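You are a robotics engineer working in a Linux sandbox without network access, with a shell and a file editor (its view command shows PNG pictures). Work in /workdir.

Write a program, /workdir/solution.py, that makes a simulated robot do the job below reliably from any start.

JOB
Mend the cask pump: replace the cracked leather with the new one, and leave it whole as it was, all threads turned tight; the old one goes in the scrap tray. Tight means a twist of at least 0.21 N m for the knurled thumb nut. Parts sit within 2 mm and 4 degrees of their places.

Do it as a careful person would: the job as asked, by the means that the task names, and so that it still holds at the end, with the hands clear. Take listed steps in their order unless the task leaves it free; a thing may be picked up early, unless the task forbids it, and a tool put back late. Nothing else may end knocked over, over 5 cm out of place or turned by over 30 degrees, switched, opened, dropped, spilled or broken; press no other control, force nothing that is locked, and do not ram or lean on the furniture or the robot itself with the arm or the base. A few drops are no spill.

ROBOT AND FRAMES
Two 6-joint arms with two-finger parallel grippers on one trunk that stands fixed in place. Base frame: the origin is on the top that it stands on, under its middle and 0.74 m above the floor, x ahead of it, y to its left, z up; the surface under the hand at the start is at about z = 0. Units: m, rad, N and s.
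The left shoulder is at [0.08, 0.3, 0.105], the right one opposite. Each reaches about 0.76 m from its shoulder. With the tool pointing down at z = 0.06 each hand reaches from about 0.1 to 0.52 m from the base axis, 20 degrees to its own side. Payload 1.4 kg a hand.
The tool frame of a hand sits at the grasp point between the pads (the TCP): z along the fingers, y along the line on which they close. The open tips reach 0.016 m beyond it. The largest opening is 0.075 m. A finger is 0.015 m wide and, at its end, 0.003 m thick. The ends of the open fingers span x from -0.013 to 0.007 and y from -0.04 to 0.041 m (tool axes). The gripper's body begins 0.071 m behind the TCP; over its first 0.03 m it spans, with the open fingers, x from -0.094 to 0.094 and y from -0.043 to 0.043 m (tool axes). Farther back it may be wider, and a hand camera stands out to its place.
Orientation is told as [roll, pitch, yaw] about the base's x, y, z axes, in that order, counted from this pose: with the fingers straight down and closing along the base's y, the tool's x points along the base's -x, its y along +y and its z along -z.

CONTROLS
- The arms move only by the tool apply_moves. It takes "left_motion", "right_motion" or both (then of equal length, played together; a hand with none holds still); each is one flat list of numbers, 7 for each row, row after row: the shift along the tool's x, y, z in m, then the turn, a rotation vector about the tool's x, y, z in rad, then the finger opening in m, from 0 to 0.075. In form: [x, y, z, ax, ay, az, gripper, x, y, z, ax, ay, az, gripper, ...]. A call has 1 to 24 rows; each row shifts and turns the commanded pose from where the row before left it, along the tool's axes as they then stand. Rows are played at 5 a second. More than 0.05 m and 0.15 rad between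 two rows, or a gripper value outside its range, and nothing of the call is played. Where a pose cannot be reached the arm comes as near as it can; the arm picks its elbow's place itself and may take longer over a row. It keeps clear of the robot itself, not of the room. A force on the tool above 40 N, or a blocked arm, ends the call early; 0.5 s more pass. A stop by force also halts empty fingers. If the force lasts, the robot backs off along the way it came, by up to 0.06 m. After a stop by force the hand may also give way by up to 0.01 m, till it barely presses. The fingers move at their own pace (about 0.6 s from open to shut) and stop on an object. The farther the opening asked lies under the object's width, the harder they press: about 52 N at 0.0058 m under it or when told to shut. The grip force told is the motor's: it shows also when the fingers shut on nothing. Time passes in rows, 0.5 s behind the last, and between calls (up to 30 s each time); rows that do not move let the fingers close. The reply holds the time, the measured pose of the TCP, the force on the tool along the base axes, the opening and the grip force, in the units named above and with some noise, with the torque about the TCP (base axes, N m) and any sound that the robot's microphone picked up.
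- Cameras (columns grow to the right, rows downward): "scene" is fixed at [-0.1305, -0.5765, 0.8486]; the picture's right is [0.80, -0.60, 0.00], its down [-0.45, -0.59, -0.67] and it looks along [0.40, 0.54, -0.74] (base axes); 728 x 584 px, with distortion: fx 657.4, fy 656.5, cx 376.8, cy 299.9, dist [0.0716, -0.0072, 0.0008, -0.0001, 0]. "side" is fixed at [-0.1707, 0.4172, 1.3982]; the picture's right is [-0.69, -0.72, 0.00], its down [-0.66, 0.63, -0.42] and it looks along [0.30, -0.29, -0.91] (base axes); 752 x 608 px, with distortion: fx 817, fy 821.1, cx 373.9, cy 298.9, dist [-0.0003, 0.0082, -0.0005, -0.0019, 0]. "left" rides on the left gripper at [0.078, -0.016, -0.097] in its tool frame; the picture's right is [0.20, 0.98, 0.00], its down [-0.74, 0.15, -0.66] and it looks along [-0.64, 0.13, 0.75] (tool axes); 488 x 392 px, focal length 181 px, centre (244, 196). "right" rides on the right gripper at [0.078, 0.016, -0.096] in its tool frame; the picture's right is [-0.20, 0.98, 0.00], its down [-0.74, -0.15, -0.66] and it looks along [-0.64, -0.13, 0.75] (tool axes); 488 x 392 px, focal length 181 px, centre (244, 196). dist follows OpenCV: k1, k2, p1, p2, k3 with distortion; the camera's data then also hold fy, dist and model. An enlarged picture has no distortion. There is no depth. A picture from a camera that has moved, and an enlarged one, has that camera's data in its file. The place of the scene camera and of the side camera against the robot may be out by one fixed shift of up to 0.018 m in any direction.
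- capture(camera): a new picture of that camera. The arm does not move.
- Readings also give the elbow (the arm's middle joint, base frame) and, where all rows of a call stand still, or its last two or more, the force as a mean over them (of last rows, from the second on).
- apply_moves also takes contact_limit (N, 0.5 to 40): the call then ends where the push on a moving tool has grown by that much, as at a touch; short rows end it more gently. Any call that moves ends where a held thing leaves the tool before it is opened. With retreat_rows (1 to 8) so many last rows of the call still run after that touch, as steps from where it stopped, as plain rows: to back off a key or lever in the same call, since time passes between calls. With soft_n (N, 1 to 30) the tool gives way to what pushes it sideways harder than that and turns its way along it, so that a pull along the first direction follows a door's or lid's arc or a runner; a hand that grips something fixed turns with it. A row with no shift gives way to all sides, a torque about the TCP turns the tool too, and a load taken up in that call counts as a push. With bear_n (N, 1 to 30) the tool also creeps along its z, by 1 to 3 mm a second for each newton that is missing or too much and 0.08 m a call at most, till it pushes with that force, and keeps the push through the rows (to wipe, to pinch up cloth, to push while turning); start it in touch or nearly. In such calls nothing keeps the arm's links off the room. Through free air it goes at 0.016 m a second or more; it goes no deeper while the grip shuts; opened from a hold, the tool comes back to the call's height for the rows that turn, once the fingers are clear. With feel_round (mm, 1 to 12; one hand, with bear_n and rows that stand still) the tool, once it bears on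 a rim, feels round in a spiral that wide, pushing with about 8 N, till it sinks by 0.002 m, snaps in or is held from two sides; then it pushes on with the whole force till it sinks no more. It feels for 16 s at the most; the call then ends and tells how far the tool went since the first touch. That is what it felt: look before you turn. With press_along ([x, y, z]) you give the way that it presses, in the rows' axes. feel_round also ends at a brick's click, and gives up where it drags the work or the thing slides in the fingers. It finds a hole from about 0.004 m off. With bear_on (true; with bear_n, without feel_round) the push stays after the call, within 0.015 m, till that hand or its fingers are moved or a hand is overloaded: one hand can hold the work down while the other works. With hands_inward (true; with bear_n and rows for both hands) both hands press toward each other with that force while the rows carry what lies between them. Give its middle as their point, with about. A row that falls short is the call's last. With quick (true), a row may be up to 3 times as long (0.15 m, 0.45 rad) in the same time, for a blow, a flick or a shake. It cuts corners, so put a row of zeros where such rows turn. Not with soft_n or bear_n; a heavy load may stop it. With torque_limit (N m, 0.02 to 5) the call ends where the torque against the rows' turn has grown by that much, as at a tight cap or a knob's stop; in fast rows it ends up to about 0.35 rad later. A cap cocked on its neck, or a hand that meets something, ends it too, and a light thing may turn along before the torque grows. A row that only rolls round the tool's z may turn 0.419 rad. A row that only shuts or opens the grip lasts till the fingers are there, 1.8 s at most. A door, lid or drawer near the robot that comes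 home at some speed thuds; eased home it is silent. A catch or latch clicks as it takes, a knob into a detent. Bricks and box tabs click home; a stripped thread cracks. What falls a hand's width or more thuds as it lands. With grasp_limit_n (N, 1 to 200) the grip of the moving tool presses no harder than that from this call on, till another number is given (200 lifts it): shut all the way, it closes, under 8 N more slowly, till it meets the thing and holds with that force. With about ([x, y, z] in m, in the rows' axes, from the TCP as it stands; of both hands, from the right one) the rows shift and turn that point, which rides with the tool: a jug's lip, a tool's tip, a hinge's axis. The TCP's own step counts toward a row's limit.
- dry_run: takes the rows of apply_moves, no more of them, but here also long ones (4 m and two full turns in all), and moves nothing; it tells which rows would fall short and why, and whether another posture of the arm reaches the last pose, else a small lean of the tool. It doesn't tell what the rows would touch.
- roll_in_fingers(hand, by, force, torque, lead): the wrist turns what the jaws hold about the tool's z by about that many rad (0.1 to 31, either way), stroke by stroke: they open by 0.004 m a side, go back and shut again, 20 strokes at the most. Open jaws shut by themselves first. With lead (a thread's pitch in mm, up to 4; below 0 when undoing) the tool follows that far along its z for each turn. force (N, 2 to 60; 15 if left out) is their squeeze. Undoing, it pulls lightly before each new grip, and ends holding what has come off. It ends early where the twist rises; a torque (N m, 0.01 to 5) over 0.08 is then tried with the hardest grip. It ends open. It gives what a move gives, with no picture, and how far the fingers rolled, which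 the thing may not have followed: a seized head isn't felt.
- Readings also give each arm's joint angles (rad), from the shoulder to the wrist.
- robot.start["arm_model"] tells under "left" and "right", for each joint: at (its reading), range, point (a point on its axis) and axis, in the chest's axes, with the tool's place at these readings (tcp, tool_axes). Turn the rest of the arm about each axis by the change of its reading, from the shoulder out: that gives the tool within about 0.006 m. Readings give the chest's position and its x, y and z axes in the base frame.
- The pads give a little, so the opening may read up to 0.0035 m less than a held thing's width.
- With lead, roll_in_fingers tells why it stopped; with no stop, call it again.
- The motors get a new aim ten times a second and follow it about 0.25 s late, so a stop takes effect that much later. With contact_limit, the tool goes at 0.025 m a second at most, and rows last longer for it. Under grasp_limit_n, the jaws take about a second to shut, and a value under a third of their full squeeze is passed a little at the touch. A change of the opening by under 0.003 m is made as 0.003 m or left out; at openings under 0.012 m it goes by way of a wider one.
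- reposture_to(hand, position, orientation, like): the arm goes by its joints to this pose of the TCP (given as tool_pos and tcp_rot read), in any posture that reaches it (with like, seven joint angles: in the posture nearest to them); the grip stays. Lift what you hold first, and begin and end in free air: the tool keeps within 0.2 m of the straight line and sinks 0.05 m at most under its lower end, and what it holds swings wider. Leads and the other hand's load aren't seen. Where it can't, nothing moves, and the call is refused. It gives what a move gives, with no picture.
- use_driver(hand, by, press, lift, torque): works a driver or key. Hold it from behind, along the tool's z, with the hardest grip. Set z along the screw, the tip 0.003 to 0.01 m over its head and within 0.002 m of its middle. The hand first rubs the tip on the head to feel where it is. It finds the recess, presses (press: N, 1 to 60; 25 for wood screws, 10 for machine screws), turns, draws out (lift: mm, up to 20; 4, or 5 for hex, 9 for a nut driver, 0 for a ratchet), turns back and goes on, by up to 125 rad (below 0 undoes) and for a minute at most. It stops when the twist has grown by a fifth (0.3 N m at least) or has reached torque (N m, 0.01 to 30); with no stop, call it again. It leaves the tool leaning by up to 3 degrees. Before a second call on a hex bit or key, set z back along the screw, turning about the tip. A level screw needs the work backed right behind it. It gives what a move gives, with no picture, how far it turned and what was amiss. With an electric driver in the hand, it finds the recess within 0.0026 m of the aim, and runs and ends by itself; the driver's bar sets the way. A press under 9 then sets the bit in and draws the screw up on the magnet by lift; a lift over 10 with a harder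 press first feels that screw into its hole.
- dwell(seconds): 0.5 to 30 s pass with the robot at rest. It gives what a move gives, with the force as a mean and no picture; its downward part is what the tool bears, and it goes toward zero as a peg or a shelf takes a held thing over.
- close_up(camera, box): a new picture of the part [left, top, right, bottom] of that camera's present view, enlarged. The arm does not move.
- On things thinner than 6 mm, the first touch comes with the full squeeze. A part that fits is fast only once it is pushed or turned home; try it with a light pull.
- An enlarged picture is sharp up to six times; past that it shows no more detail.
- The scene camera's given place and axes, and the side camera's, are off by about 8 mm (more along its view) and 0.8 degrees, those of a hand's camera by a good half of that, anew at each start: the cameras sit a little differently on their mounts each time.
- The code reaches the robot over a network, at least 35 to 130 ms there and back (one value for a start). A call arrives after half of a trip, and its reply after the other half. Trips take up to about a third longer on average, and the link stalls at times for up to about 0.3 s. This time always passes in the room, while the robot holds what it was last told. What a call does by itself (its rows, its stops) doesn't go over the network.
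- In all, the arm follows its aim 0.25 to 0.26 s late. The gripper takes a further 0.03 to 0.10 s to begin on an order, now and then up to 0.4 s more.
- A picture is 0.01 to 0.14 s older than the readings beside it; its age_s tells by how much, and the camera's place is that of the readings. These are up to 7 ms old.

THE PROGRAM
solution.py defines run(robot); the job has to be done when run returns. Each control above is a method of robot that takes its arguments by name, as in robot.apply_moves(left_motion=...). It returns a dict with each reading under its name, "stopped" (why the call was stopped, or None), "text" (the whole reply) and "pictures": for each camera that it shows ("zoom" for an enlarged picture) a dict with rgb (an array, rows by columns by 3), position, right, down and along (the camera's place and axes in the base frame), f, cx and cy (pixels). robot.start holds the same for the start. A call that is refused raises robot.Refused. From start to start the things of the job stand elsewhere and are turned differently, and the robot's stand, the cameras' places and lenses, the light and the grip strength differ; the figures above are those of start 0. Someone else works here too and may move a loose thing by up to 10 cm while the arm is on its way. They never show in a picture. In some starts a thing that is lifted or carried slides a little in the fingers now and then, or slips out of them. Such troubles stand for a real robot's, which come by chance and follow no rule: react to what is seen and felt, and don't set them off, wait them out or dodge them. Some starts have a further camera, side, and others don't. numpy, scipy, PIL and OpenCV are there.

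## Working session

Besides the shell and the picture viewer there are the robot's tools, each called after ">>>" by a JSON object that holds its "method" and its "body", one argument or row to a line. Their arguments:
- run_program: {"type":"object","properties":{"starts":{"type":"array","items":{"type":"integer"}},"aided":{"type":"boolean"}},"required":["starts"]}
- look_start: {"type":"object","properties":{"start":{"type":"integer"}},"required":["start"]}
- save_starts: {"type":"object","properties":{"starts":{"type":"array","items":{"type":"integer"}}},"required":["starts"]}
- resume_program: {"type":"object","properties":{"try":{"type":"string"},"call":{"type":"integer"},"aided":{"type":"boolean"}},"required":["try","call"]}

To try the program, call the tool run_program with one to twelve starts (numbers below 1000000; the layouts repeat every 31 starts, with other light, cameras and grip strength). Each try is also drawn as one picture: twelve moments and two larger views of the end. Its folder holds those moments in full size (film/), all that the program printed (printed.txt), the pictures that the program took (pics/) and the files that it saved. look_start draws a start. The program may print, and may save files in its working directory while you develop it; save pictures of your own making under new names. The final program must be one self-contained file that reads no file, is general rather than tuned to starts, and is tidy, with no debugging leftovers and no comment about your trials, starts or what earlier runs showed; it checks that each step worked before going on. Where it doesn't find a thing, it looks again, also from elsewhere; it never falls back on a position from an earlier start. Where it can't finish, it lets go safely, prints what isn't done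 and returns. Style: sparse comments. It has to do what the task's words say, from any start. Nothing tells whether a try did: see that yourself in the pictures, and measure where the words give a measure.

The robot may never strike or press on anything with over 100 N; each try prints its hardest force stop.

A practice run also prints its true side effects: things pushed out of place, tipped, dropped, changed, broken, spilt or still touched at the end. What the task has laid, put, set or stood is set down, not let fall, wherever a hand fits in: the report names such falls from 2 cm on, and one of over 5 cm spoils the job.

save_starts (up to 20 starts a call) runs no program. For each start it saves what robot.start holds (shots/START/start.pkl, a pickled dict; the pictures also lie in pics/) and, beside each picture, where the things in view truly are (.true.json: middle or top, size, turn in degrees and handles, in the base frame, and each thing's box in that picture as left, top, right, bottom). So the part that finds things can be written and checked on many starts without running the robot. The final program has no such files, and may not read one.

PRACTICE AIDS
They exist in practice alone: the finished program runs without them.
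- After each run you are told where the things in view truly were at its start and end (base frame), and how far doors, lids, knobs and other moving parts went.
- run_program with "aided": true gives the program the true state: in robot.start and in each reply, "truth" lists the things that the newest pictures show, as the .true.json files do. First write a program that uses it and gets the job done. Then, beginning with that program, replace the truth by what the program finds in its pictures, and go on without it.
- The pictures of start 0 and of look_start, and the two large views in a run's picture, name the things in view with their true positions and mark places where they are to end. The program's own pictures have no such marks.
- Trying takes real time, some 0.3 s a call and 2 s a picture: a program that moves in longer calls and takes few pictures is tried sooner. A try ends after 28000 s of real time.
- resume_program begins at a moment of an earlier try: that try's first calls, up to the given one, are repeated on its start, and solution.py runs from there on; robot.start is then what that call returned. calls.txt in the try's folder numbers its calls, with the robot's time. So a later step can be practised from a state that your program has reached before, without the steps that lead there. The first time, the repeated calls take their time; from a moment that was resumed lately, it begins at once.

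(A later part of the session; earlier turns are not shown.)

```bash
cd /workdir && cat src/e_arm.py src/f_world.py
```

```text
# ---------------------------------------------------------------- cameras and arms

OPEN = 0.075
FRICTION = np.array([8, 5, 6, 12, 11.5, 13.5]) * 1e-3
FRICTION_BY_LOAD = np.array([2.4, 2.4, 2.4, 7, 7, 7]) * 1e-3
SAG = np.array([0, 3, -5.5, -3, 0, 0]) * 1e-3
GIVE = np.array([12.5, 12.5, 12.5, 100, 100, 100]) * 1e-3
LEVERS = np.array([0.3, 0.3, 0.3, 0.24, 0.17, 0.08])
MOUNT_DOUBT = spread(0.0025, 0.0025, 0.0055, [0.005] * 3)
LOCAL_DOUBT = spread([0.0009] * 3, [0.003] * 3)


class Camera:
    def __init__(self, robot, name):
        self.robot, self.name = robot, name
        self.wide = Picture(robot.start["pictures"][name])
        self.origin, self.before = np.eye(4), None

    def camera(self):
        return self.origin @ self.wide.told

    def picture(self, points=None):
        """A new picture; with points, one enlarged to hold them."""
        if points is None:
            return Picture(self.robot.capture(camera=self.name)["pictures"][self.name])
        uv, size = self.wide.project(apply(inv(self.camera()), points)), self.wide.size
        half = np.clip((np.ptp(uv, axis=0) / size).max(), 1 / 6, 1) * size / 2
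        middle = np.clip((uv.max(0) + uv.min(0)) / 2, half, size - half)
        part = np.round(np.r_[middle - half, middle + half]).astype(int).tolist()
        return Picture(self.robot.close_up(camera=self.name, box=part)["pictures"]["zoom"])


class Arm(Camera):
    """Poses are true ones in the pump's frame; `error` holds what pictures have told about the readings:
    a shift and turn of the foot, joint offsets, and a last small part that only holds near the newest picture."""

    def __init__(self, robot, name):
        super().__init__(robot, name)
        self.side = 1 if name == "left" else -1
        self.chain = Chain(self.side, robot.start["arm_model"][name]["point"][0])
        self.read(robot.start)
        self.aim, self.command, self.grip = self.q.copy(), self.chain.forward(self.q), OPEN
        self.held, self.partner, self.payload, self.rows_played = None, None, 0.0, 0
        self.mount = self.told_mount = inv(self.chain.forward(self.q)) @ self.wide.told
        self.error, self.mount_quality = np.zeros(18), 0.6
        self.doubt = block_diag(spread([0.016] * 3, 0.004, 0.004, 0.015, 0.006, 0.009, 0.006, [0.04] * 3), LOCAL_DOUBT)
        self.seen_at = self.q.copy()

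    def read(self, reply):
        n = self.name
        told = pose(Rotation.from_euler("xyz", reply[n + "_tcp_rot"]).as_matrix() @ DOWN, reply[n + "_tool_pos"])
        self.reply, self.q = reply, self.chain.inverse(told)
        self.width, self.squeeze = reply[n + "_grip_width"], reply[n + "_finger_force"]
        self.force, self.torque = np.array(reply[n + "_wrist_force"]), np.array(reply[n + "_torque"])

    def foot(self):
        return apply(self.origin, self.chain.foot)

    def stand(self, error):
        return self.origin @ shift(*self.chain.foot) @ nudge(error[:6]) @ shift(*-self.chain.foot)

    def backlash(self, lag):
        return np.array([-0.0035 * np.tanh(3 * lag[0] / FRICTION[0]), 0, 0, 0, 0, 0])

    def joints(self, error=None):
        error = self.error if error is None else error
        return self.q + self.backlash(self.aim - self.q) + error[6:12]

    def tool(self, error=None, joints=None):
        error = self.error if error is None else error
        joints = self.joints(error) if joints is None else joints
        return self.stand(error) @ self.chain.forward(joints) @ nudge(error[12:])

    def solve(self, T):
        return self.chain.inverse(inv(self.stand(self.error)) @ T @ inv(nudge(self.error[12:])))

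    def hand_balls(self, T, width):
        stalk = np.linspace((-16, -4 * self.side, -122, 10), (88, -18 * self.side, -108, 20), 8) * MM
        balls = np.vstack([PALM_BALLS, stalk, *((FINGER_BALLS + [0, width / 2, 0, 0]) * [1, s, 1, 1] for s in SIGNS)])
        return np.c_[apply(T, balls[:, :3]), balls[:, 3]]

    def balls(self, joints=None, width=None):
        """Balls (x, y, z, radius) that cover the hand, and others that cover the arm."""
        joints = self.joints() if joints is None else joints
        hand = self.hand_balls(self.tool(joints=joints), width or max(self.width, self.grip))
        P = apply(self.stand(self.error), self.chain.frames(joints)[1])
        links = np.vstack([np.linspace(P[1], P[2], 7), np.linspace(P[2], P[3], 7)])
        return hand, np.c_[links, np.full(len(links), 0.05)]

    def hand(self, T):
        return [(FINGERS[s], T @ shift(0, s * self.width / 2)) for s in SIGNS] + [(PALM, T)]

    def parts(self):
        _, P, axes = self.chain.frames(self.joints())
        ways = [(P[k + 1] - P[k]) / norm(P[k + 1] - P[k]) for k in (1, 2)]
        links = [(LINK, pose(np.c_[axes[1], np.cross(z, axes[1]), z], p)) for z, p in zip(ways, P[1:])]
        return self.hand(self.tool()) + [(solids, self.stand(self.error) @ T) for solids, T in (*links, (FOOT, shift(*P[0])))]

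    def camera(self):
        return self.tool() @ self.mount

    def picture(self, points=None):
        picture = super().picture(points)
        self.q = self.chain.inverse(picture.told @ inv(self.told_mount))
        return picture

    def find_mount(self):
        """Finds how the camera sits from the fingers in its picture."""
        picture = self.picture(apply(self.tool(), [(0, -0.06, 0.03), (0, 0.06, 0.03), (0, 0.065, -0.05), (0, -0.065, -0.05)]))
        fit = Fit(picture, lambda x: self.hand(inv(self.told_mount @ nudge(x))), MOUNT_DOUBT, 2)
        found = min(fit.quality(0), fit.quality(1)), self.told_mount @ nudge(fit.x)
        log("mount", self.name, round(found[0], 2), fit.x * 1000)
        self.mount_quality, self.mount = max((self.mount_quality, self.mount), found, key=SCORE)

    def take_command(self):
        """Sets the commanded pose to the one that is read, so that it is known."""
        T, q = self.chain.forward(self.q), self.q
        with suppress(self.robot.Refused):
            self.read(self.robot.reposture_to(hand=self.name, position=T[:3, 3].tolist(), like=np.insert(q, 2, 0).tolist(),
                                              orientation=Rotation.from_matrix(T[:3, :3] @ DOWN).as_euler("xyz").tolist()))
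            self.command, self.aim, self.rows_played = T, q, 0

    def send(self, aims, **options):
        """Plays motor aims, one a row."""
        rows = []
        for aim in aims:
            aim = np.clip(aim, LOW + 0.005, HIGH - 0.005)
            for n in range(2, 99):
                poses = [self.chain.forward(q) for q in np.linspace(self.aim, aim, n)]
                steps = [gap(np.eye(4), inv(A) @ B) for A, B in zip(poses, poses[1:])]
                if all(norm(step[:3]) < 0.04 and norm(step[3:]) < 0.145 for step in steps):
                    break
            for T in poses[1:]:
                step = np.round(gap(np.eye(4), inv(self.command) @ T), 4)
                self.command = self.command @ nudge(step)
                rows.append([*step, self.grip])
            self.aim = aim
        self.rows_played += len(rows)
        for first in range(0, len(rows), 24):
            options[self.name + "_motion"] = np.ravel(rows[first:first + 24]).tolist()
            self.read(self.robot.apply_moves(**options))
            self.partner.read(self.reply)
            stopped = self.reply["stopped"]
            if stopped or "out of reach" in self.reply["text"]:
                log("STOP", self.name, self.reply["stopped"], [l for l in self.reply["text"].split("\n") if "out of reach" in l])
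                self.command, self.aim = self.chain.forward(self.q), self.q
                self.take_command()
                if self.held and "left the tool" in str(stopped):
                    self.lose()
                return False
        return True

    def lose(self):
        thing = self.held
        thing.give(None)
        self.payload = 0.0
        raise Lost(thing, "slipped out")

    def drag(self, q, push=0.0):
        """How far friction holds each joint back, and how far weight pulls it off its aim."""
        own, load = self.chain.weights(q, self.payload - push)
        return FRICTION + FRICTION_BY_LOAD * np.abs(own + load), SAG - GIVE * load

    def follow(self, path, rest=1, push=0.0, **options):
        """Moves through true joint angles, aiming ahead of each joint by what holds it back,
        and so that the fingertips bear down with `push` N."""
        aims, last = [], self.joints()
        friction, sag = self.drag(self.q)
        way = np.clip((self.aim - self.q - sag) / friction, -1, 1)
        for joints in path:
            way = np.clip(way + (joints - last) * LEVERS / 0.0003, -1, 1)
            friction, sag = self.drag(joints, push)
            aims.append(joints - self.error[6:12] - self.backlash(way * friction) + way * friction + sag)
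            last = joints
        return self.send(aims + aims[-1:] * rest, **options)

    def line(self, T, pace=0.02, start=None):
        start = self.tool() if start is None else start
        step = gap(start, T)
        n = int(max(norm(step[:3]) / pace, norm(step[3:]) / min(0.12, pace * 10))) + 1
        return [self.solve(moved(start, step * (i + 1) / n)) for i in range(n)]

    def move(self, T, pace=0.02, **options):
        return self.follow(self.line(T, pace), **options)

    def settle(self, T, within=0.001, tries=6, point=np.eye(4)):
        """Corrects the aim until the tool stands at T, judged at a point that rides with it."""
        for _ in range(tries):
            miss = gap(self.tool() @ point, T @ point)
            if norm(miss[:3]) < within and norm(miss[3:]) < 20 * within:
                break
            friction, sag = self.drag(self.q)
            need, lag = self.solve(T) - self.joints(), self.aim - self.q - sag
            ahead = np.sign(need) * np.clip(lag * np.sign(need), 0.7 * friction, (1.7 + self.payload / 6) * friction)
            aim = np.where(np.abs(need) * LEVERS > within / 4, self.q + need + ahead + sag, self.aim)
            self.send([aim, aim])
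        return norm(gap(self.tool() @ point, T @ point)[:3])

    def bear(self, load):
        """Takes up a load (N), or hands it over, without moving."""
        aim = self.aim - self.drag(self.q)[1]
        self.payload = load
        friction, sag = self.drag(self.q)
        aim = np.clip(aim, self.q - friction, self.q + friction) + sag
        if norm((aim - self.aim) * LEVERS) > 0.003:
            self.send(np.linspace(self.aim, aim, 5)[1:])

    def set_grip(self, width, **options):
        self.grip = width
        self.send([self.aim], **options)


def aimed(point, azimuth, tilt):
    """The tool at a point, leaning from straight down toward an azimuth."""
    return pose(rot(UP * azimuth) @ rot([0, -tilt, 0]) @ DOWN, point)



# ---------------------------------------------------------------- the things and the room between them

AROUND = np.arange(-180, 180, 15) * DEG
STUDS = [shift(0, s * STUD_Y, NUT_Z) for s in SIGNS]
SPARE = 14 * MM
REST = np.array([-0.1, -0.7, 1.8, 1.2, np.pi / 2, 0])


class Thing:
    """`T` is its pose in the pump's frame or, while `hand` holds it, in that tool's.

    marks: colour, height on its axis and radius of the patches by which it is spotted
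    rests: its lean, and the side that is down, in each way that it can lie (degrees)
    rights: the lean from which it falls upright (degrees)
    holds: width, height on its axis and depth of the grip: when it stands, and when it has fallen
    homes: its places on the pump
    errand: the places where it has to go, and the arms and tilts that may bring it there
    proof: the share of its outline that a search has to find
    """
    marks, rests, holds, homes = [], [(0, 0)], [], []
    weight, squeeze, rights, yaws, proof, approach = 0.0, 200, 25, 12, 0.6, shift(z=-0.035)

    def __init__(self, name, solids, **traits):
        self.name, self.solids, self.T, self.hand = name, solids, None, None
        self.missing, self.parked, self.errand = False, False, None
        self.width = self.holds[0][0] if self.holds else 0.0
        self.points = np.vstack([solid.points[::3] for solid in solids])
        self.size = np.ptp(self.points, axis=0).max()
        vars(self).update(traits)

    def pose(self):
        return self.T if self.hand is None else self.hand.tool() @ self.T

    def shape(self):
        return self.solids

    def upright(self):
        return lean(self.pose()) < 25 * DEG

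    def over_pump(self):
        return self.pose()[2, 3] > SEAT_Z - 0.01

    def sits(self, place, within=0.0018):
        return self.hand is None and norm(gap(place, self.T)[:3]) < within and lean(self.T) < 20 * within

    def middle(self, T=None):
        return apply(self.pose() if T is None else T, UP * self.marks[0][1] * MM)

    def touching(self, T, floor=0.0):
        return raised(T, floor - apply(T, self.points)[:, 2].min())

    def settled(self, T, floor=0.0):
        """How it comes to rest when it is let go at T."""
        rests = [angle * DEG for angle, _ in self.rests if (angle == 0) == (lean(T) < self.rights * DEG)]
        turn = min((rest - lean(T) for rest in rests), key=abs, default=0.0)
        axis, middle = np.cross(UP, T[:3, 2]), self.middle(T)
        return self.touching(pose(rot(axis * turn / (norm(axis) + 1e-12)), middle) @ shift(*-middle) @ T, floor)

    def opening(self):
        return min(self.width + SPARE, OPEN)

    def grasp(self, azimuth, tilt, T=np.eye(4)):
        """The tool's pose in the thing's frame, for the thing at T; None where the hand doesn't fit it."""
        _, height, depth = self.holds[lean(T) > 25 * DEG]
        tool = aimed(apply(T, UP * height) - UP * depth, azimuth, tilt)
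        across, axis = tool[:3, 1], T[:3, 2]
        if abs(across @ axis) < 0.2 or lean(T) < 25 * DEG:
            tool = moved(tool, np.r_[0, 0, 0, np.cross(axis, across) * (across @ axis)])
        grasp = inv(T) @ tool @ shift(-0.0057 * np.clip(tilt / (38 * DEG), -1, 1), 0, -0.0125)
        fits = self.span(grasp, T) < OPEN - SPARE and distance(PALM_BALLS, self.solids, inv(grasp), 0.01) > 0
        return grasp if fits else None

    def span(self, grasp, T):
        return np.ptp(self.points @ grasp[:3, 1]) if abs(grasp[2, 1]) > 0.2 else self.holds[lean(T) > 25 * DEG][0]

    @staticmethod
    def doubt(frame, *sigmas):
        J = np.array([gap(np.eye(4), frame @ nudge(x) @ inv(frame)) for x in np.eye(6) * 1e-6]).T / 1e-6
        return J @ spread(*sigmas) @ J.T

    def play(self, sigma):
        """The doubt about a held thing: it slides along the pads, and swings and rolls between them."""
        return self.doubt(inv(self.T) @ shift(0.003, 0, 0.009), sigma, 0.0005, sigma,
                          0.006 + 4 * sigma, 40 * sigma, 0.006 + 4 * sigma) + spread([0] * 5, 15 * sigma)

    def resting(self, sigma, turn=0.02, loose=0.0002, tip=0.005, T=None):
        """The doubt about a thing on a level top: along it, about the vertical, in height and in lean."""
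        frame = pose((self.pose() if T is None else T)[:3, :3].T, self.middle(np.eye(4)))
        return self.doubt(frame, sigma, sigma, loose, tip, tip, turn)

    def surround(self, margin):
        points = apply(self.pose(), self.points)
        return box((points.min(0) + points.max(0)) / 2, *np.ptp(points, axis=0) / 2 + margin)

    def give(self, hand):
        self.T = self.pose() if hand is None else inv(hand.tool()) @ self.pose()
        if self.hand:
            self.hand.held = None
        if hand:
            hand.held = self
        self.hand, self.parked = hand, False


class Nut(Thing):
    marks, rests = [("steel", 12, 13)], [(0, 0), (180, 0), (90, 0)]
    holds = [(0.027, 0.011, 0.005), (0.027, 0.011, 0.0055)]
    homes = [raised(stud, z * MM) for stud in STUDS for z in (2, 7)]
    tilts, clearance = np.array([42, 30, 18]) * DEG, 0.014


class Leather(Thing):
    rests, holds = [(0, 0), (180, 0)], [(0.021, 0.0135, 0.0025), (0.058, 0.0025, 0.006)]
    homes, squeeze, rights = [shift(z=SEAT_Z)], 20, 78
    tilts, clearance = np.array([30, 20, 40]) * DEG, 0.032

    def shape(self):
        """It is narrower between the jaws."""
        if self.hand is None:
            return self.solids
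        across = self.T[1, :3]
        squash = np.eye(3) - np.outer(across, across) * np.clip(0.73 * (1 - (self.hand.width + MM) / self.width), 0, 0.12)
        return [Solid(solid.points @ squash / MM, LOOKS[solid.look]) for solid in self.solids]


class Barrel(Thing):
    marks = [("brass", 60, 30)]
    rests = [(0, 0), (91, 0), *((a, s * b) for a, b in ((63, 161), (106, 128), (115, 90)) for s in SIGNS)]
    holds = [(0.054, 0.105, 0.01), (0.048, 0.055, 0.014)]
    homes, weight = [shift(z=FLANGE_Z), shift(z=STUD_TOP - 0.004)], 5.8
    tilts, clearance, approach = np.array([55, 45, 65]) * DEG, 0.035, shift(z=-0.052)


def distance(balls, solids, T, enough):
    P = apply(inv(T), balls[:, :3])
    for solid in solids:
        near = np.linalg.norm(P - solid.middle, axis=1) - balls[:, 3] < solid.radius + enough
        if near.any():
            enough = min(enough, ((P[near] @ solid.planes[:, :3].T + solid.planes[:, 3]).max(1) - balls[near, 3]).min())
    return enough


def between(A, B):
    return (cdist(A[:, :3], B[:, :3]) - A[:, 3:] - B[:, 3]).min()


class World:
    def __init__(self, robot):
        self.arms = left, right = [Arm(robot, name) for name in ("left", "right")]
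        left.partner, right.partner = right, left
        self.cameras = [Camera(robot, name) for name in ("side", "scene") if name in robot.start["pictures"]]
        self.base, self.mast = Thing("pump's foot", BASE), Thing("mast", MAST, T=np.eye(4))
        self.barrel, self.nuts = Barrel("barrel", BARREL), [Nut("nut", NUT) for _ in STUDS]
        self.old = Leather("cracked leather", LEATHERS["cracked"], marks=[("cracked", 5, 27)])
        self.new = Leather("new leather", LEATHERS["leather"], marks=[("leather", 5, 27)])
        self.tray = Thing("tray", TRAY, marks=[("tray", 12, 55)])
        self.leaflet = Thing("leaflet", LEAFLET)
        self.mishaps, self.rng = 0, np.random.default_rng(0)
        self.things = [self.base, self.barrel, *self.nuts, self.old, self.new, self.tray, self.leaflet, self.mast]

    def known(self, *but):
        return [thing for thing in self.things if thing.T is not None and not thing.missing and thing not in but]

    def whim(self):
        """A factor that mixes up the choices once the same step has gone wrong more than once."""
        return 1 - self.rng.uniform() * np.clip(0.15 * (self.mishaps - 1), 0, 0.9)

    def room(self, arm, joints, width=None, ignore=None, enough=0.04, partner=None):
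        """The least distance from an arm, and from what it holds, to everything else."""
        hand, links = arm.balls(joints, width)
        if arm.held and arm.held is not ignore:
            points = apply(arm.tool(joints=joints) @ arm.held.T, arm.held.points)
            hand = np.vstack([hand, np.c_[points, np.zeros(len(points))]])
        balls = np.vstack([hand, links[3:]])
        own = between(hand, np.vstack([links[:3], links[0] - [0, 0, 0.06, 0]])) - 0.004
        other = between(balls, np.vstack(arm.partner.balls(partner))) - 0.02
        table = (hand[:, 2] - hand[:, 3] + 0.004 * (hand[:, 3] < 0.003)).min()  # the fingertips may touch it
        least = min(enough, table, 4 * own, other)
        for thing in self.known(ignore, arm.held):
            extra = 0.02 if thing in (self.leaflet, self.mast) else 0.0
            least = distance(balls, thing.solids, thing.pose(), least + extra) - extra
        return least

    def ease(self, arm, poses, width=None, ignore=None, enough=0.005, partner=REST):
        """From 0 to 1, how freely an arm takes all these poses with the other at rest; below 0 it can't."""
        joints = [arm.solve(T) for T in poses]
        reach = min((joint_room(q - arm.error[6:12]) - 0.06) / 0.4 for q in joints)
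        if reach <= 0:
            return -1.0
        room = min(self.room(arm, q, width, ignore, enough, partner) for q in joints) / enough
        return min(reach, 1.0) * room if room > 0 else -1.0

    def route(self, arm, goal):
        start = arm.joints()
        ends = [(q, self.room(arm, q) - 0.003) for q in (start, goal)]
        rng = self.rng

        def leg(a, b):
            path = np.linspace(a, b, int(norm((b - a) * LEVERS) / 0.012) + 2)[1:]
            for q in path[rng.permutation(len(path))]:
                need = min(wish, *(room + wish * 6 * norm((q - end) * LEVERS) for end, room in ends))
                if self.room(arm, q) < need:
                    return None
            return list(path)

        for wish in (0.025, 0.012, 0.004):
            path = leg(start, goal)
            if path:
                return path
            reached = ([(start, [])], [(goal, [])])
            for k in range(240):
                wide = 0.1 + k / 300
                via = start + (goal - start) * rng.uniform() + wide * (rng.normal(size=6) * 0.6 + [0, -0.7, 0, 0, 0, 0])
                if joint_room(via) < 0.1:
                    continue
                for side in (0, 1):
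                    path = leg(reached[side][0][0], via)
                    if path:
                        reached[side].append((via, path))
                        far, rest = min(reached[1 - side], key=lambda r: norm((r[0] - via) * LEVERS))
                        link = leg(via, far)
                        if link:
                            whole = [reached[side][0][0], *path, *link, *rest[::-1], reached[1 - side][0][0]]
                            return whole[::-1] if side else whole
        raise Trouble(f"there is no free way for the {arm.name} arm")

    def travel(self, arm, T):
        path = self.route(arm, arm.solve(T))
        if not arm.follow(path[:2] + path[2:-2:2] + path[-2:]):
            raise Trouble(f"the {arm.name} arm was stopped on its way")

    def rest(self, arm):
        if norm(arm.joints() - REST) > 0.15:
            self.travel(arm, arm.tool(joints=REST))

    def stand_back(self):
        for arm in self.arms:
            self.rest(arm)

    def sights(self, arm, point, reach, room, tilts=(40, 25, 55, 10)):
        """Poses from which the hand's camera looks past the fingers at a point, the best first."""
        options = []
        for (right, down), scale in product(((0, -0.4), (0, -0.7), (0.5, -0.5), (-0.5, -0.5)), (1, 0.82)):
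            sight = shift(*-apply(arm.mount, np.array([right, down, 1]) * reach * scale / norm([right, down, 1])))
            for T in (aimed(point, azimuth, tilt * DEG) @ sight for tilt in tilts for azimuth in AROUND):
                ease = self.ease(arm, [T], enough=room, partner=None if arm.partner.held else REST)
                if ease > 0.3:
                    options.append((ease * scale * self.whim() / norm([right, down, 1]), T))
            if len(options) > 8:
                break
        return [T for _, T in sorted(options, key=SCORE, reverse=True)]

    def look(self, arm, doubts=None, focus=None):
        """Corrects the arm's error and the poses of the doubted things by a picture; tells whether they were seen."""
        doubts = doubts or {}
        picture = arm.picture(focus)
        kept = 0.9 * np.exp(-norm((arm.q - arm.seen_at) * LEVERS) / 0.03)
        fade = np.r_[np.ones(12), [kept] * 6]
        arm.error, arm.doubt, arm.seen_at = arm.error * fade, arm.doubt * np.outer(fade, fade), arm.q
        arm.doubt[12:, 12:] += LOCAL_DOUBT * (1 - kept ** 2)
        things = [self.base, *doubts, *self.known(self.base, *doubts)]
        parts = [(thing.shape(), thing.T if thing is arm.held else thing.pose()) for thing in things]
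        hand, partner = arm.hand(inv(arm.mount)), arm.partner.parts()

        def build(x):
            view = inv(arm.tool(arm.error + x[:18]) @ arm.mount)
            return [(solids, (inv(arm.mount) if thing is arm.held else view) @ (T @ nudge(x[12 + 6 * k:]) if thing in doubts else T))
                    for k, (thing, (solids, T)) in enumerate(zip(things, parts))] + [(s, view @ T) for s, T in partner] + hand

        prior = block_diag(arm.doubt, *doubts.values())
        fit = Fit(picture, build, prior, 1 + len(doubts))
        if fit.worst() < 0.7:
            prior += 10 * block_diag(np.zeros((12, 12)), 2 * LOCAL_DOUBT, *doubts.values())
            wider = Fit(picture, build, prior, 1 + len(doubts))
            if wider.worst() > max(fit.worst() + 0.1, 0.68) and wider.hits.sum() > fit.hits.sum():
                fit = wider
        seen = all(fit.quality(k + 1) > 0.55 for k in range(len(doubts))) if doubts else fit.quality() > 0.5
        log_look(arm, fit, doubts, seen)
        if seen:
            arm.error, arm.doubt = arm.error + fit.x[:18], fit.cov[:18, :18]
            for k, thing in enumerate(doubts):
                thing.T = thing.T @ nudge(fit.x[18 + 6 * k:])
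        return seen
```

```bash
cd /workdir && cat src/a_geom.py src/b_vision.py src/c_shapes.py src/d_kin.py; cat dev/ed.py dev/lg.sh
```

```text
"""Mends the cask pump: nuts off, barrel off, leathers swapped, barrel on, nuts tight."""
from contextlib import suppress
from itertools import product
from operator import itemgetter

import cv2
import numpy as np
from scipy.linalg import block_diag
from scipy.ndimage import maximum_filter
from scipy.spatial import ConvexHull
from scipy.spatial.distance import cdist
from scipy.spatial.transform import Rotation

MM = 0.001
DEG = np.pi / 180
UP = np.array([0.0, 0.0, 1.0])
DOWN = np.diag([-1.0, 1.0, -1.0])
SCORE = itemgetter(0)


class Trouble(Exception):
    """A step could not be done."""


class Lost(Trouble):
    """A thing isn't where it was thought to be."""

    def __init__(self, thing, what):
        super().__init__(f"the {thing.name} {what}")
        self.thing = thing


class OutOfReach(Lost):
    """No hand gets at a thing."""


# ---------------------------------------------------------------- poses

def rot(v):
    return cv2.Rodrigues(np.array(v, float))[0]


def rotvec(R):
    v = np.array([R[2, 1] - R[1, 2], R[0, 2] - R[2, 0], R[1, 0] - R[0, 1]]) / 2
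    s, c = norm(v), (R[0, 0] + R[1, 1] + R[2, 2] - 1) / 2
    if c < -0.9:
        return Rotation.from_matrix(R[:3, :3]).as_rotvec()
    return v if s < 1e-9 else v * np.arctan2(s, c) / s


def norm(v):
    return float(np.sqrt(np.dot(v, v)))


def pose(R=None, p=(0, 0, 0)):
    T = np.eye(4)
    if R is not None:
        T[:3, :3] = R[:3, :3]
    T[:3, 3] = p
    return T


def shift(x=0.0, y=0.0, z=0.0):
    return pose(p=(x, y, z))


def spin(angle):
    return pose(rot(UP * angle))


def raised(T, height):
    return shift(z=height) @ T


def nudge(x):
    return pose(rot(x[3:6]), x[:3])


def inv(T):
    return pose(T[:3, :3].T, -T[:3, :3].T @ T[:3, 3])


def apply(T, points):
    return np.asarray(points) @ T[:3, :3].T + T[:3, 3]


def gap(A, B):
    """Shift and turn from pose A to pose B, along the outer axes."""
    return np.concatenate([B[:3, 3] - A[:3, 3], rotvec(B[:3, :3] @ A[:3, :3].T)])


def moved(T, x):
    return pose(rot(x[3:6]) @ T[:3, :3], T[:3, 3] + x[:3])


def heading(v):
    return float(np.arctan2(v[1], v[0]))


def wrap(angle):
    return (angle + np.pi) % (2 * np.pi) - np.pi


def lean(T):
    return float(np.arccos(np.clip(T[2, 2], -1, 1)))


def box(middle, *half):
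    return middle + np.array(list(product((1, -1), repeat=3))) * half


def spread(*sigmas):
    return np.diag(np.square(np.hstack(sigmas), dtype=float))


# ---------------------------------------------------------------- fitting shapes to pictures

COLOURS = {
    "table": (185, 158, 120), "board": (160, 103, 52), "green": (45, 56, 42), "brass": (170, 116, 28),
    "steel": (145, 130, 115), "leather": (200, 122, 58), "cracked": (62, 44, 40), "hand": (58, 52, 48),
    "handle": (105, 62, 35), "tray": (160, 50, 35), "hole": (70, 60, 50), "paper": (215, 198, 175),
    "steel face": (150, 150, 150),
}
LOOKS = list(COLOURS)
PALE = [LOOKS.index(name) for name in ("steel", "steel face", "paper")]


def tint(rgb):
    """Brightness and two hues, as logarithms, so that differences don't depend on the light."""
    r, g, b = np.moveaxis(np.log(np.asarray(rgb, np.float32) + 14), -1, 0)
    return np.stack([0.12 * r + 0.2 * g + 0.03 * b, 1.6 * (r - g), g - b], -1)


TINTS = tint(list(COLOURS.values()))
ANY_BORDER = 0.22


class Solid:
    """A convex piece of one colour; `traced` tells whether its outline is exact enough to fit."""

    def __init__(self, points, look, traced=True):
        self.points = np.asarray(points, float) * MM
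        self.look, self.traced = LOOKS.index(look), traced
        hull = ConvexHull(self.points)
        _, first, face = np.unique(np.round(hull.equations, 5) + 0.0, axis=0,
                                   return_index=True, return_inverse=True)
        self.planes, face = hull.equations[first], face.ravel()
        edges = np.vstack([np.c_[np.delete(hull.simplices, k, 1), face, face[hull.neighbors[:, k]]]
                           for k in range(3)])
        self.edges = edges[edges[:, 2] < edges[:, 3]]
        self.middle = (self.points.min(0) + self.points.max(0)) / 2
        self.radius = np.linalg.norm(self.points - self.middle, axis=1).max()

    def hit(self, eye, rays):
        far = np.full(len(rays), np.inf)
        to = self.middle - eye
        near = np.flatnonzero(to @ to - (rays @ to) ** 2 < self.radius ** 2)
        if len(near):
            slope = rays[near] @ self.planes[:, :3].T + 1e-12
            t = -(self.planes[:, :3] @ eye + self.planes[:, 3]) / slope
            enter, leave = np.where(slope < 0, t, -1).max(1), np.where(slope > 0, t, 99).min(1)
            far[near] = np.where((enter < leave) & (enter > 0), enter, np.inf)
        return far

    def rim(self, eye):
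        facing = self.planes[:, :3] @ eye + self.planes[:, 3] > 0
        return self.edges[facing[self.edges[:, 2]] != facing[self.edges[:, 3]], :2]


class Picture:
    def __init__(self, data):
        self.rgb, self.f = np.asarray(data["rgb"]), float(data["f"])
        self.centre = np.array([data["cx"], data["cy"]], float) - 0.5
        if data.get("dist") is not None:
            lens = np.array([[self.f, 0, self.centre[0]], [0, data["fy"], self.centre[1]], [0, 0, 1]])
            plain = lens.copy()
            plain[1, 1] = self.f
            self.rgb = cv2.undistort(self.rgb, lens, np.array(data["dist"], float), None, plain)
        axes = Rotation.from_matrix(np.c_[data["right"], data["down"], data["along"]]).as_matrix()
        self.told = pose(axes, data["position"])
        self.size = np.array(self.rgb.shape[1::-1])
        self.smooth = cv2.GaussianBlur(self.rgb.astype(np.float32), (0, 0), 0.7)
        self.tints = tint(self.smooth)

    def project(self, X):
        return X[..., :2] / np.maximum(X[..., 2:], 0.005) * self.f + self.centre

    def rays(self, uv):
        d = np.c_[(uv - self.centre) / self.f, np.ones(len(uv))]
        return d / np.linalg.norm(d, axis=1, keepdims=True)

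    def shows(self, uv, margin=3):
        return ((uv > margin) & (uv < self.size - 1 - margin)).all(-1)


def sample(image, uv):
    return cv2.remap(image, uv.astype(np.float32), None, cv2.INTER_LINEAR, borderMode=cv2.BORDER_REPLICATE)


def cast(scene, rays):
    """Distance and colour of what each ray meets first. A scene lists (solids, pose in the camera)."""
    far, look = np.full(len(rays), np.inf), np.zeros(len(rays), int)
    for solids, T in scene:
        eye, local = inv(T)[:3, 3], rays @ T[:3, :3]
        for solid in solids:
            t = solid.hit(eye, local)
            look[t < far] = solid.look
            far = np.minimum(far, t)
    return far, look


class Outline:
    """Points on the visible borders between colours of a scene's first `count` things."""

    def __init__(self, picture, scene, count, spacing=4.0):
        parts = [np.zeros((0, 12))]
        for k, (solids, T) in enumerate(scene[:count]):
            eye = inv(T)[:3, 3]
            for j, solid in enumerate(solids):
                if solid.traced:
                    points = self.trace(picture, solid, T, eye, spacing)
                    parts.append(np.c_[points, np.tile([k, j, solid.look], (len(points), 1)), np.zeros(len(points))])
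        rows = np.vstack(parts)
        X, normal = rows[:, :3], rows[:, 3:5]
        uv, own = picture.project(X), rows[:, 10].astype(int)
        probes = np.vstack([uv + d * normal for d in (-2, -0.3, 0.3, 2)])
        far, look = (a.reshape(4, -1) for a in cast(scene, picture.rays(probes)))
        distance = np.linalg.norm(X, axis=1)
        slack = distance / picture.f * 1.5
        keep = (look[0] == own) & (look[1] == own) & (look[2] != own) & (look[3] == look[2])
        keep &= (far[2] > distance - slack) & (far[1] > distance - 0.01)
        self.rows = rows[keep]
        self.picture, self.X, self.uv, self.normal = picture, X[keep], uv[keep], normal[keep]
        self.thing, self.solid = rows[keep, 8].astype(int), rows[keep, 9].astype(int)
        self.inner, self.outer = own[keep], look[2][keep]
        step = TINTS[self.outer] - TINTS[self.inner]
        self.step = step / np.square(step).sum(1, keepdims=True)
        self.pale = np.isin([self.inner, self.outer], PALE).any(0)
        self.pale &= self.inner != LOOKS.index("hole")

    @staticmethod
    def trace(picture, solid, T, eye, spacing):
        V = apply(T, solid.points)
        ends = solid.rim(eye)
        ends = ends[(V[ends, 2] > 0.01).all(1)]
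        uv = picture.project(V)
        along = uv[ends[:, 1]] - uv[ends[:, 0]]
        length = np.linalg.norm(along, axis=1) + 1e-9
        total = np.cumsum(length)
        if not len(total):
            return np.zeros((0, 8))
        at = np.arange(spacing / 2, min(total[-1], 20000), min(spacing, max(total[-1] / 16, 1)))
        e = np.searchsorted(total, at)
        t = 1 - (total[e] - at) / length[e]
        A, B = V[ends[e, 0]], V[ends[e, 1]]
        t = t * A[:, 2] / (t * A[:, 2] + (1 - t) * B[:, 2])
        X = A + t[:, None] * (B - A)
        plane = np.cross(A, B)
        normal = -plane[:, :2] * np.sign(plane @ V.mean(0))[:, None]
        normal /= np.linalg.norm(normal, axis=1, keepdims=True) + 1e-15
        return np.c_[X, normal, ends[e], t][picture.shows(picture.project(X))]

    def flow(self, twists):
        """How the points move in the picture with each unknown; twists: thing x unknown x 6."""
        w = twists[self.thing]
        dX = w[..., :3] + np.cross(w[..., 3:], self.X[:, None])
        X = self.X[:, None]
        return self.picture.f * (dX[..., :2] - X[..., :2] / X[..., 2:] * dX[..., 2:]) / X[..., 2:]

    def measure(self, reach):
        """Offset along each normal to the best matching border, and how well it matches."""
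        if not len(self.uv):
            return np.zeros(0), np.zeros(0)
        k = np.arange(-reach - 3, reach + 3.1, 0.5)
        line = self.uv[:, None] + k[:, None] * self.normal[:, None]
        side = self.normal[:, None, ::-1] * [1, -1]
        rgb = sum(sample(self.picture.smooth, line + s * side) for s in (-1.2, 0, 1.2)) / 3
        tints = tint(rgb)
        change = tints[:, 8:] - tints[:, :-8]
        match = np.where(self.pale[:, None], np.linalg.norm(change, axis=2) / ANY_BORDER - 0.1,
                         np.einsum("nkc,nc->nk", change, self.step))
        sharp = np.linalg.norm(rgb[:, 2:] - rgb[:, :-2], axis=2)
        before, here, after, k = sharp[:, 2:-4], sharp[:, 3:-3], sharp[:, 4:-2], k[4:-4]
        score = np.clip(match, 0, 0.8) + 0.1 * np.clip(match, 0, 2)
        score *= (here >= before) & (here >= after)
        best = (score * np.exp(-0.5 * (k / (reach + 1)) ** 2)).argmax(1)
        at = np.arange(len(best)), best
        fine = 0.25 * (after - before)[at] / np.maximum((2 * here - before - after)[at], 1e-6)
        return k[best] + np.clip(fine, -0.5, 0.5), np.clip((score[at] - 0.1) / 0.4, 0, 1)


def twists_of(build, x, count):
    here = [T for _, T in build(x)[:count]]
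    out = np.zeros((count, len(x), 6))
    for i, dx in enumerate(np.eye(len(x)) * 1e-5):
        for k, (_, T) in enumerate(build(x + dx)[:count]):
            out[k, i] = gap(np.eye(4), T @ inv(here[k])) / 1e-5
    return out


def search(picture, build, prior, count):
    """Rough fit: draws guesses from the prior and narrows in on those whose outline lies on borders."""
    rng = np.random.default_rng(0)
    x = np.zeros(len(prior))
    line = Outline(picture, build(x), count)
    if len(line.uv) < 12:
        return x
    some = rng.permutation(len(line.uv))[:200]
    flow = line.flow(twists_of(build, x, count))[some]
    normal, step = line.normal[some].astype(np.float32), line.step[some].astype(np.float32)
    root = np.linalg.cholesky(prior)
    flow = np.einsum("nic,ij->njc", flow, root)
    gram = np.einsum("nic,njc->ij", flow, flow) / len(some)
    flow = flow.transpose(1, 0, 2).reshape(len(x), -1)
    guesses = rng.normal(size=(2000, len(x))) * 1.2
    blur = np.clip(np.sqrt(np.trace(gram)) / 6, 1.2, 6)
    for _ in range(5):
        soft = cv2.GaussianBlur(picture.tints, (0, 0), blur)
        uv = line.uv[some] + (guesses @ flow).reshape(len(guesses), -1, 2)
        change = sum(sample(cv2.Sobel(soft, -1, 1 - a, a, scale=blur * 2.5 / 8), uv) * normal[:, a, None] for a in (0, 1))
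        match = np.where(line.pale[some], np.sqrt(np.einsum("gnc,gnc->gn", change, change)) / ANY_BORDER,
                         np.einsum("gnc,nc->gn", change, step))
        score = np.clip(match, -0.1, 0.6).mean(1) - 0.001 * np.square(guesses).sum(1)
        best = guesses[np.argsort(-score)[:30]]
        jitter = np.linalg.cholesky(np.linalg.inv(gram / blur ** 2 + 3 * np.eye(len(x))))
        guesses = np.vstack([best, np.repeat(best, 20, 0) + rng.normal(size=(600, len(x))) @ jitter.T * 0.7])
        blur = max(blur * 0.7, 1.0)
    return root @ best[0]


class Fit:
    """Finds x so that the scene build(x) lies on the picture; x is near 0 with covariance `prior`."""

    def __init__(self, picture, build, prior, count=1, rough=True):
        x = search(picture, build, prior, count) if rough else np.zeros(len(prior))
        firm = np.linalg.inv(prior)
        for reach in (7, 4, 2.5, 2):
            self.scene = build(x)
            line = Outline(picture, self.scene, count)
            offset, good = line.measure(reach)
            J = np.einsum("nic,nc->ni", line.flow(twists_of(build, x, count)), line.normal)
            dx = np.zeros(len(x))
            for scale in np.geomspace(reach / 2, max(reach / 6, 0.5), 6):
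                weight = good / (1 + ((offset - J @ dx) / scale) ** 2) / (2.0 + scale) ** 2
                self.information = J.T @ (J * weight[:, None])
                dx = np.linalg.solve(self.information + firm, J.T @ (weight * offset) - firm @ x)
            x = x + dx
        self.x, self.line, self.miss = x, line, offset - J @ dx
        self.cov = np.linalg.inv(self.information + firm)
        self.hits = (good > 0.2) & (np.abs(self.miss) < 1.3)
        self.scene = build(x)

    def quality(self, thing=0, least=20):
        """The share of a thing's outline that was found."""
        own = self.line.thing == thing
        return self.hits[own].sum() / max(own.sum(), least)

    def worst(self):
        return min((self.quality(k) for k in np.flatnonzero(np.bincount(self.line.thing) > 20)), default=0.0)

# ---------------------------------------------------------------- shapes, in mm

def lathe(rings, x=0, y=0, n=32):
    a = np.arange(n) * 2 * np.pi / n
    return np.vstack([np.c_[x + r * np.cos(a), y + r * np.sin(a), np.full(n, z)] for r, z in rings])


def lying(rings, z):
    return lathe(rings, n=16)[:, ::-1] + [0, 0, z]


SIGNS = (1, -1)
CORNERS = list(product(SIGNS, SIGNS))
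BOARD_TOP, STUD_Y, STUD_TOP, SEAT_Z, FLANGE_Z, NUT_Z = 24 * MM, 64 * MM, 94 * MM, 70 * MM, 75 * MM, 80 * MM

BOARD_EDGE = [(0.3, 0), (1.5, 0.4), (2.6, 1.5), (3, 3), (3, 21), (2.6, 22.5), (1.5, 23.6), (0.3, 24)]
BASE = [
    Solid(np.vstack([lathe(BOARD_EDGE, 57 * i, 97 * j, 12) for i, j in CORNERS]), "board"),
    *(Solid(lathe([(4.9, 24), (3.9, 26.3)], 45 * i, 85 * j, 16), "steel") for i, j in CORNERS),
    Solid(lathe([(41.9, 24), (41.9, 29)], n=48), "green"),
    Solid(lathe([(39, 29), (22, 39)]), "green", False),
    Solid(lathe([(22, 30), (22, 61)]), "green", False),
    Solid(np.vstack([lathe([(14, 61), (14, 70)], 0, 64 * j, 16) for j in SIGNS]
                    + [list(product((-35.6, 35.6), (-7.5, 7.5), (61, 70)))]), "green"),
    Solid(lathe([(34, 70), (34, 73.5)]), "green", False),
    Solid(lying([(8, 20), (8, 60)], 45), "brass", False),
    *(Solid(lathe([(3.9, 70), (3.9, 93), (3, 94)], 0, 64 * j, 16), "steel") for j in SIGNS),
]
BARREL = [
    Solid(lathe([(34, 0), (34, 5)], n=48), "brass"),
    *(Solid(lathe([(13, 0), (13, 5)], 0, 64 * j), "brass") for j in SIGNS),
    *(Solid([(i * x, j * y, z) for i in SIGNS for x, y in ((27.4, 15), (11.3, 56)) for z in (0, 5)], "brass")
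      for j in SIGNS),
    Solid(lathe([(23.9, 5), (23.9, 100)]), "brass"),
    Solid(lathe([(27, 100), (27, 110), (12, 115)]), "brass"),
    Solid(lathe([(3.5, 115), (3.5, 140)], n=12), "steel", False),
    Solid(lying([(7.6, -30.6), (9, -10), (9, 10), (7.6, 30.6)], 143.1), "handle"),
    Solid(lying([(6.9, -20), (6.9, -46)], 84), "brass"),
    Solid(np.vstack([lying([(6.9, -46), (6, -56)], 84), lathe([(6.9, 72)], -62.5, 0, 12)]), "brass", False),
    Solid(lathe([(6.9, 62), (6.9, 72)], -62.5, 0, 16), "brass"),
]
NUT = [
    Solid(lathe([(13.9, 5), (13.9, 17)]), "steel"),
    Solid(lathe([(9.4, 0), (9.4, 5)]), "steel"),
    *(Solid(lathe([(r, z), (r, z + way)]), "steel face") for r, z, way in ((13.9, 17, 0.02), (13.9, 5, -0.02), (9.4, 0, -0.02))),
    *(Solid(lathe([(4.2, z - 0.05), (4.2, z + 0.05)], n=16), "hole") for z in (0, 17)),
]
LEATHERS = {look: [Solid(lathe([(29, 0), (29, 5)], n=48), look),
                   Solid(lathe([(10.5, 5), (10.5, 17.8), (7.3, 18.9), (2.6, 19.5)]), "brass")]
            for look in ("leather", "cracked")}
TRAY_SKIN = np.vstack([lathe([(8, 0), (11, 3), (11.7, 22)], 43 * i, 58 * j) for i, j in CORNERS])
TRAY = [Solid(TRAY_SKIN[part], "tray") for part in (TRAY_SKIN[:, 0] > 49, TRAY_SKIN[:, 0] < -49, TRAY_SKIN[:, 1] > 64,
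                                                    TRAY_SKIN[:, 1] < -64, TRAY_SKIN[:, 2] < 4)]
TRAY_FLOOR = 4 * MM
LEAFLET = [Solid([(x, 210 * j, z) for j in SIGNS for x, z in ((-96, 0), (-94, 0), (55, 265), (57, 265))], "paper", False),
           Solid(list(product((-90, 96), (-210, 210), (0, 2))), "paper", False),
           Solid([(x, 130 * j, z) for j in SIGNS for x, z in ((-90, 0), (96, 0), (30, 215))], "paper", False)]
# The figures printed on the leaflet, by their corners in cm from its top left.
FIGURES = [[(2, 8), (6, 4), (13, 8), (10, 12)], [(15, 14), (15, 9), (22, 6), (26, 14)], [(32, 13), (35, 6), (37, 13)],
           [(4, 25), (8, 19), (11, 26)], [(17, 24), (21, 16), (25, 26)], [(29, 18), (40, 18), (40, 25), (29, 25)]]
MAST = [Solid(lathe([(58, 0), (58, 45), (40, 90)], n=12), "hand", False),
        Solid(np.vstack([lathe([(28, 60)], n=8), lathe([(28, 700)], -260, 0, 8)]), "hand", False)]

# A finger from its tip up: z, x of its back edge, y of its inner and of its outer face.
FINGER = [(13.7, -5.5, -0.4, 2.85), (11.6, -7.4, -0.3, 3.2), (-13, -31, 1.0, 7.64), (-49.5, -61.6, 2.9, 23),
          (-62, -94, 3.6, 24)]
FINGER_FRONT = 5.7
FINGERS = {s: [Solid([(x, s * y, z) for z, back, inner, outer in FINGER[a:b]
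                      for x in (FINGER_FRONT, back) for y in (inner, outer)], "hand", a < 3)
               for a, b in ((0, 3), (2, 4), (3, 5))] for s in SIGNS}
PALM = [Solid(list(product((-94, 6), (-44, 44), (-58, -90))), "hand", False),
        Solid(lathe([(30, -90), (30, -190)], -44, 0, 12), "hand", False)]
FOOT = [Solid(lathe([(45, 0), (62, 70), (62, 135)], n=12), "hand", False),
        Solid(list(product((-38, 38), (-102, 102), (0, 6))), "hand", False)]
LINK = [Solid(lathe([(40, -30), (48, 290)], n=8), "hand", False)]


def beads(*points, step=7):
    """Balls (x, y, z, radius) in m along a line through points given in mm."""
    return np.vstack([np.linspace(a, b, int(norm(np.subtract(a, b)[:3]) / step) + 2)
                      for a, b in zip(points, points[1:])]) * MM


FINGER_BALLS = np.vstack([beads(*[(x if x else back + 1, (inner, outer)[k], z - 1, 2 + (13.7 - z) / 25)
                                  for z, back, inner, outer in FINGER])
                          for x in (FINGER_FRONT - 1, None) for k in (0, 1)])
PALM_BALLS = np.vstack([beads(*[(x, y, -78, 16) for x, y in ((-8, 32), (-82, 32), (-82, -32), (-8, -32), (-8, 32))], step=12),
                        beads((-44, 0, -105, 38), (-44, 0, -180, 38), (-105, 0, -166, 42), step=25)])

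# ---------------------------------------------------------------- the arm's geometry

LOW = np.array([-2.583, -1.535, 0.035, -1.535, 0.035, -2.059])
HIGH = np.array([3.019, 2.059, 3.054, 1.535, 3.106, 2.059])
SHOULDER = np.array([0.02, 0.105])
UPPER_ARM, FOREARM, FOREARM_RISE, WRIST = 0.264, np.hypot(0.245, 0.06), np.arctan2(0.06, 0.245), 0.074
WRIST_IN_TOOL = np.array([-0.044, 0.0, -0.1663])
LEVEL_TOOL = np.array([[0.0, 0, 1], [0, 1, 0], [-1, 0, 0]])


class Chain:
    """One arm's kinematics in the base frame; side is 1 for the left arm and -1 for the right."""

    def __init__(self, side, foot):
        self.side, self.foot = side, np.array([foot[0], foot[1], 0.0])

    def frames(self, q):
        """The tool's pose, a point on each joint and each joint's axis."""
        s = self.side
        out = np.array([np.cos(q[0]), -s * np.sin(q[0]), 0])
        across = np.array([-out[1], out[0], 0])
        fore, pitch = q[1] + q[2] - np.pi / 2 - FOREARM_RISE, q[1] + q[2] + q[3] - np.pi / 2
        shoulder = self.foot + SHOULDER[0] * out + SHOULDER[1] * UP
        elbow = shoulder + UPPER_ARM * (np.sin(q[1]) * out + np.cos(q[1]) * UP)
        bend = elbow + FOREARM * (np.cos(fore) * out - np.sin(fore) * UP)
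        ahead, top = np.cos(pitch) * out - np.sin(pitch) * UP, np.sin(pitch) * out + np.cos(pitch) * UP
        wrist = bend + WRIST * ahead
        R = np.array([ahead, across, top]).T @ rot([0, 0, s * (q[4] - np.pi / 2)]) @ rot([-s * q[5], 0, 0]) @ LEVEL_TOOL
        points = np.array([self.foot, shoulder, elbow, bend, wrist, wrist])
        axes = np.array([-s * UP, across, across, across, s * top, -s * R[:, 2]])
        return pose(R, wrist - R @ WRIST_IN_TOOL), points, axes

    def forward(self, q):
        return self.frames(q)[0]

    def jacobian(self, q):
        T, points, axes = self.frames(q)
        return np.vstack([np.cross(axes, T[:3, 3] - points).T, axes.T])

    def weights(self, q, payload):
        """The torques of the arm's own weight and of a payload (N) on the joints."""
        T, P, axes = self.frames(q)
        centres = np.array([(P[1] + P[2]) / 2, (P[2] + P[3]) / 2, P[4], *apply(T, [(-0.035, 0, -0.09), (0.004, 0, 0.01)])])
        levers = np.einsum("mjc,jc->mj", np.cross(UP, centres[:, None] - P), axes)
        levers *= np.arange(6) <= np.array([[1], [2], [4], [5], [5]])
        return np.array([14.4, 9.6, 8.5, 6.9]) @ levers[:4], payload * levers[4]

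    def inverse(self, T):
        s = self.side
        wrist = apply(T, WRIST_IN_TOOL) - self.foot
        azimuth = heading(wrist)
        R = rot(-UP * azimuth) @ T[:3, :3] @ LEVEL_TOOL.T
        pitch = np.arctan2(-R[2, 0], R[0, 0])
        x, z = np.array([norm(wrist[:2]) - WRIST * np.cos(pitch), wrist[2] + WRIST * np.sin(pitch)]) - SHOULDER
        fold = (x * x + z * z - UPPER_ARM ** 2 - FOREARM ** 2) / (2 * UPPER_ARM * FOREARM)
        fold = np.arccos(np.clip(fold, -1, 1))
        raised = np.arctan2(x, z) - np.arctan2(FOREARM * np.sin(fold), UPPER_ARM + FOREARM * np.cos(fold))
        elbow = fold + FOREARM_RISE
        return np.array([-s * azimuth, raised, elbow, pitch + np.pi / 2 - raised - elbow,
                         np.pi / 2 + s * np.arcsin(np.clip(R[1, 0], -1, 1)), s * np.arctan2(R[1, 2], R[1, 1])])


def joint_room(q):
    """How far the joints are from their ends and the elbow from straight."""
    return min((q - LOW).min(), (HIGH - q).min(), (q[2] - FOREARM_RISE - 0.2) / 3, (1.3 - abs(q[4] - np.pi / 2)))

def edit(p,*pairs):
    p='src/'+p if '/' not in p else p;s=open(p).read()
    for a,b in zip(pairs[::2],pairs[1::2]):
        assert s.count(a)==1,(p,s.count(a),a)
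        s=s.replace(a,b)
    open(p,'w').write(s)
def span(p,a,b,new):
    p='src/'+p if '/' not in p else p;s=open(p).read();i=s.index(a);j=s.index(b,i) if b else len(s)
    open(p,'w').write(s[:i]+new+s[j:])
#!/bin/bash
# brief log: lg.sh run [from to]
d=runs/$1; [ -d $d ] || d=$(ls -d runs/$1*|head -1)
awk -v a=${2:-0} -v b=${3:-99999} '{n=substr($1,2)+0; if(n>=a&&n<=b)print}' $d/log.txt | sed -E 's/ +/ /g; s/\[ /[/g; s/ \]/]/g; s/-0\. /0 /g; s/\. / /g; s/\.\]/]/g; s/true tilt/tt/'
```

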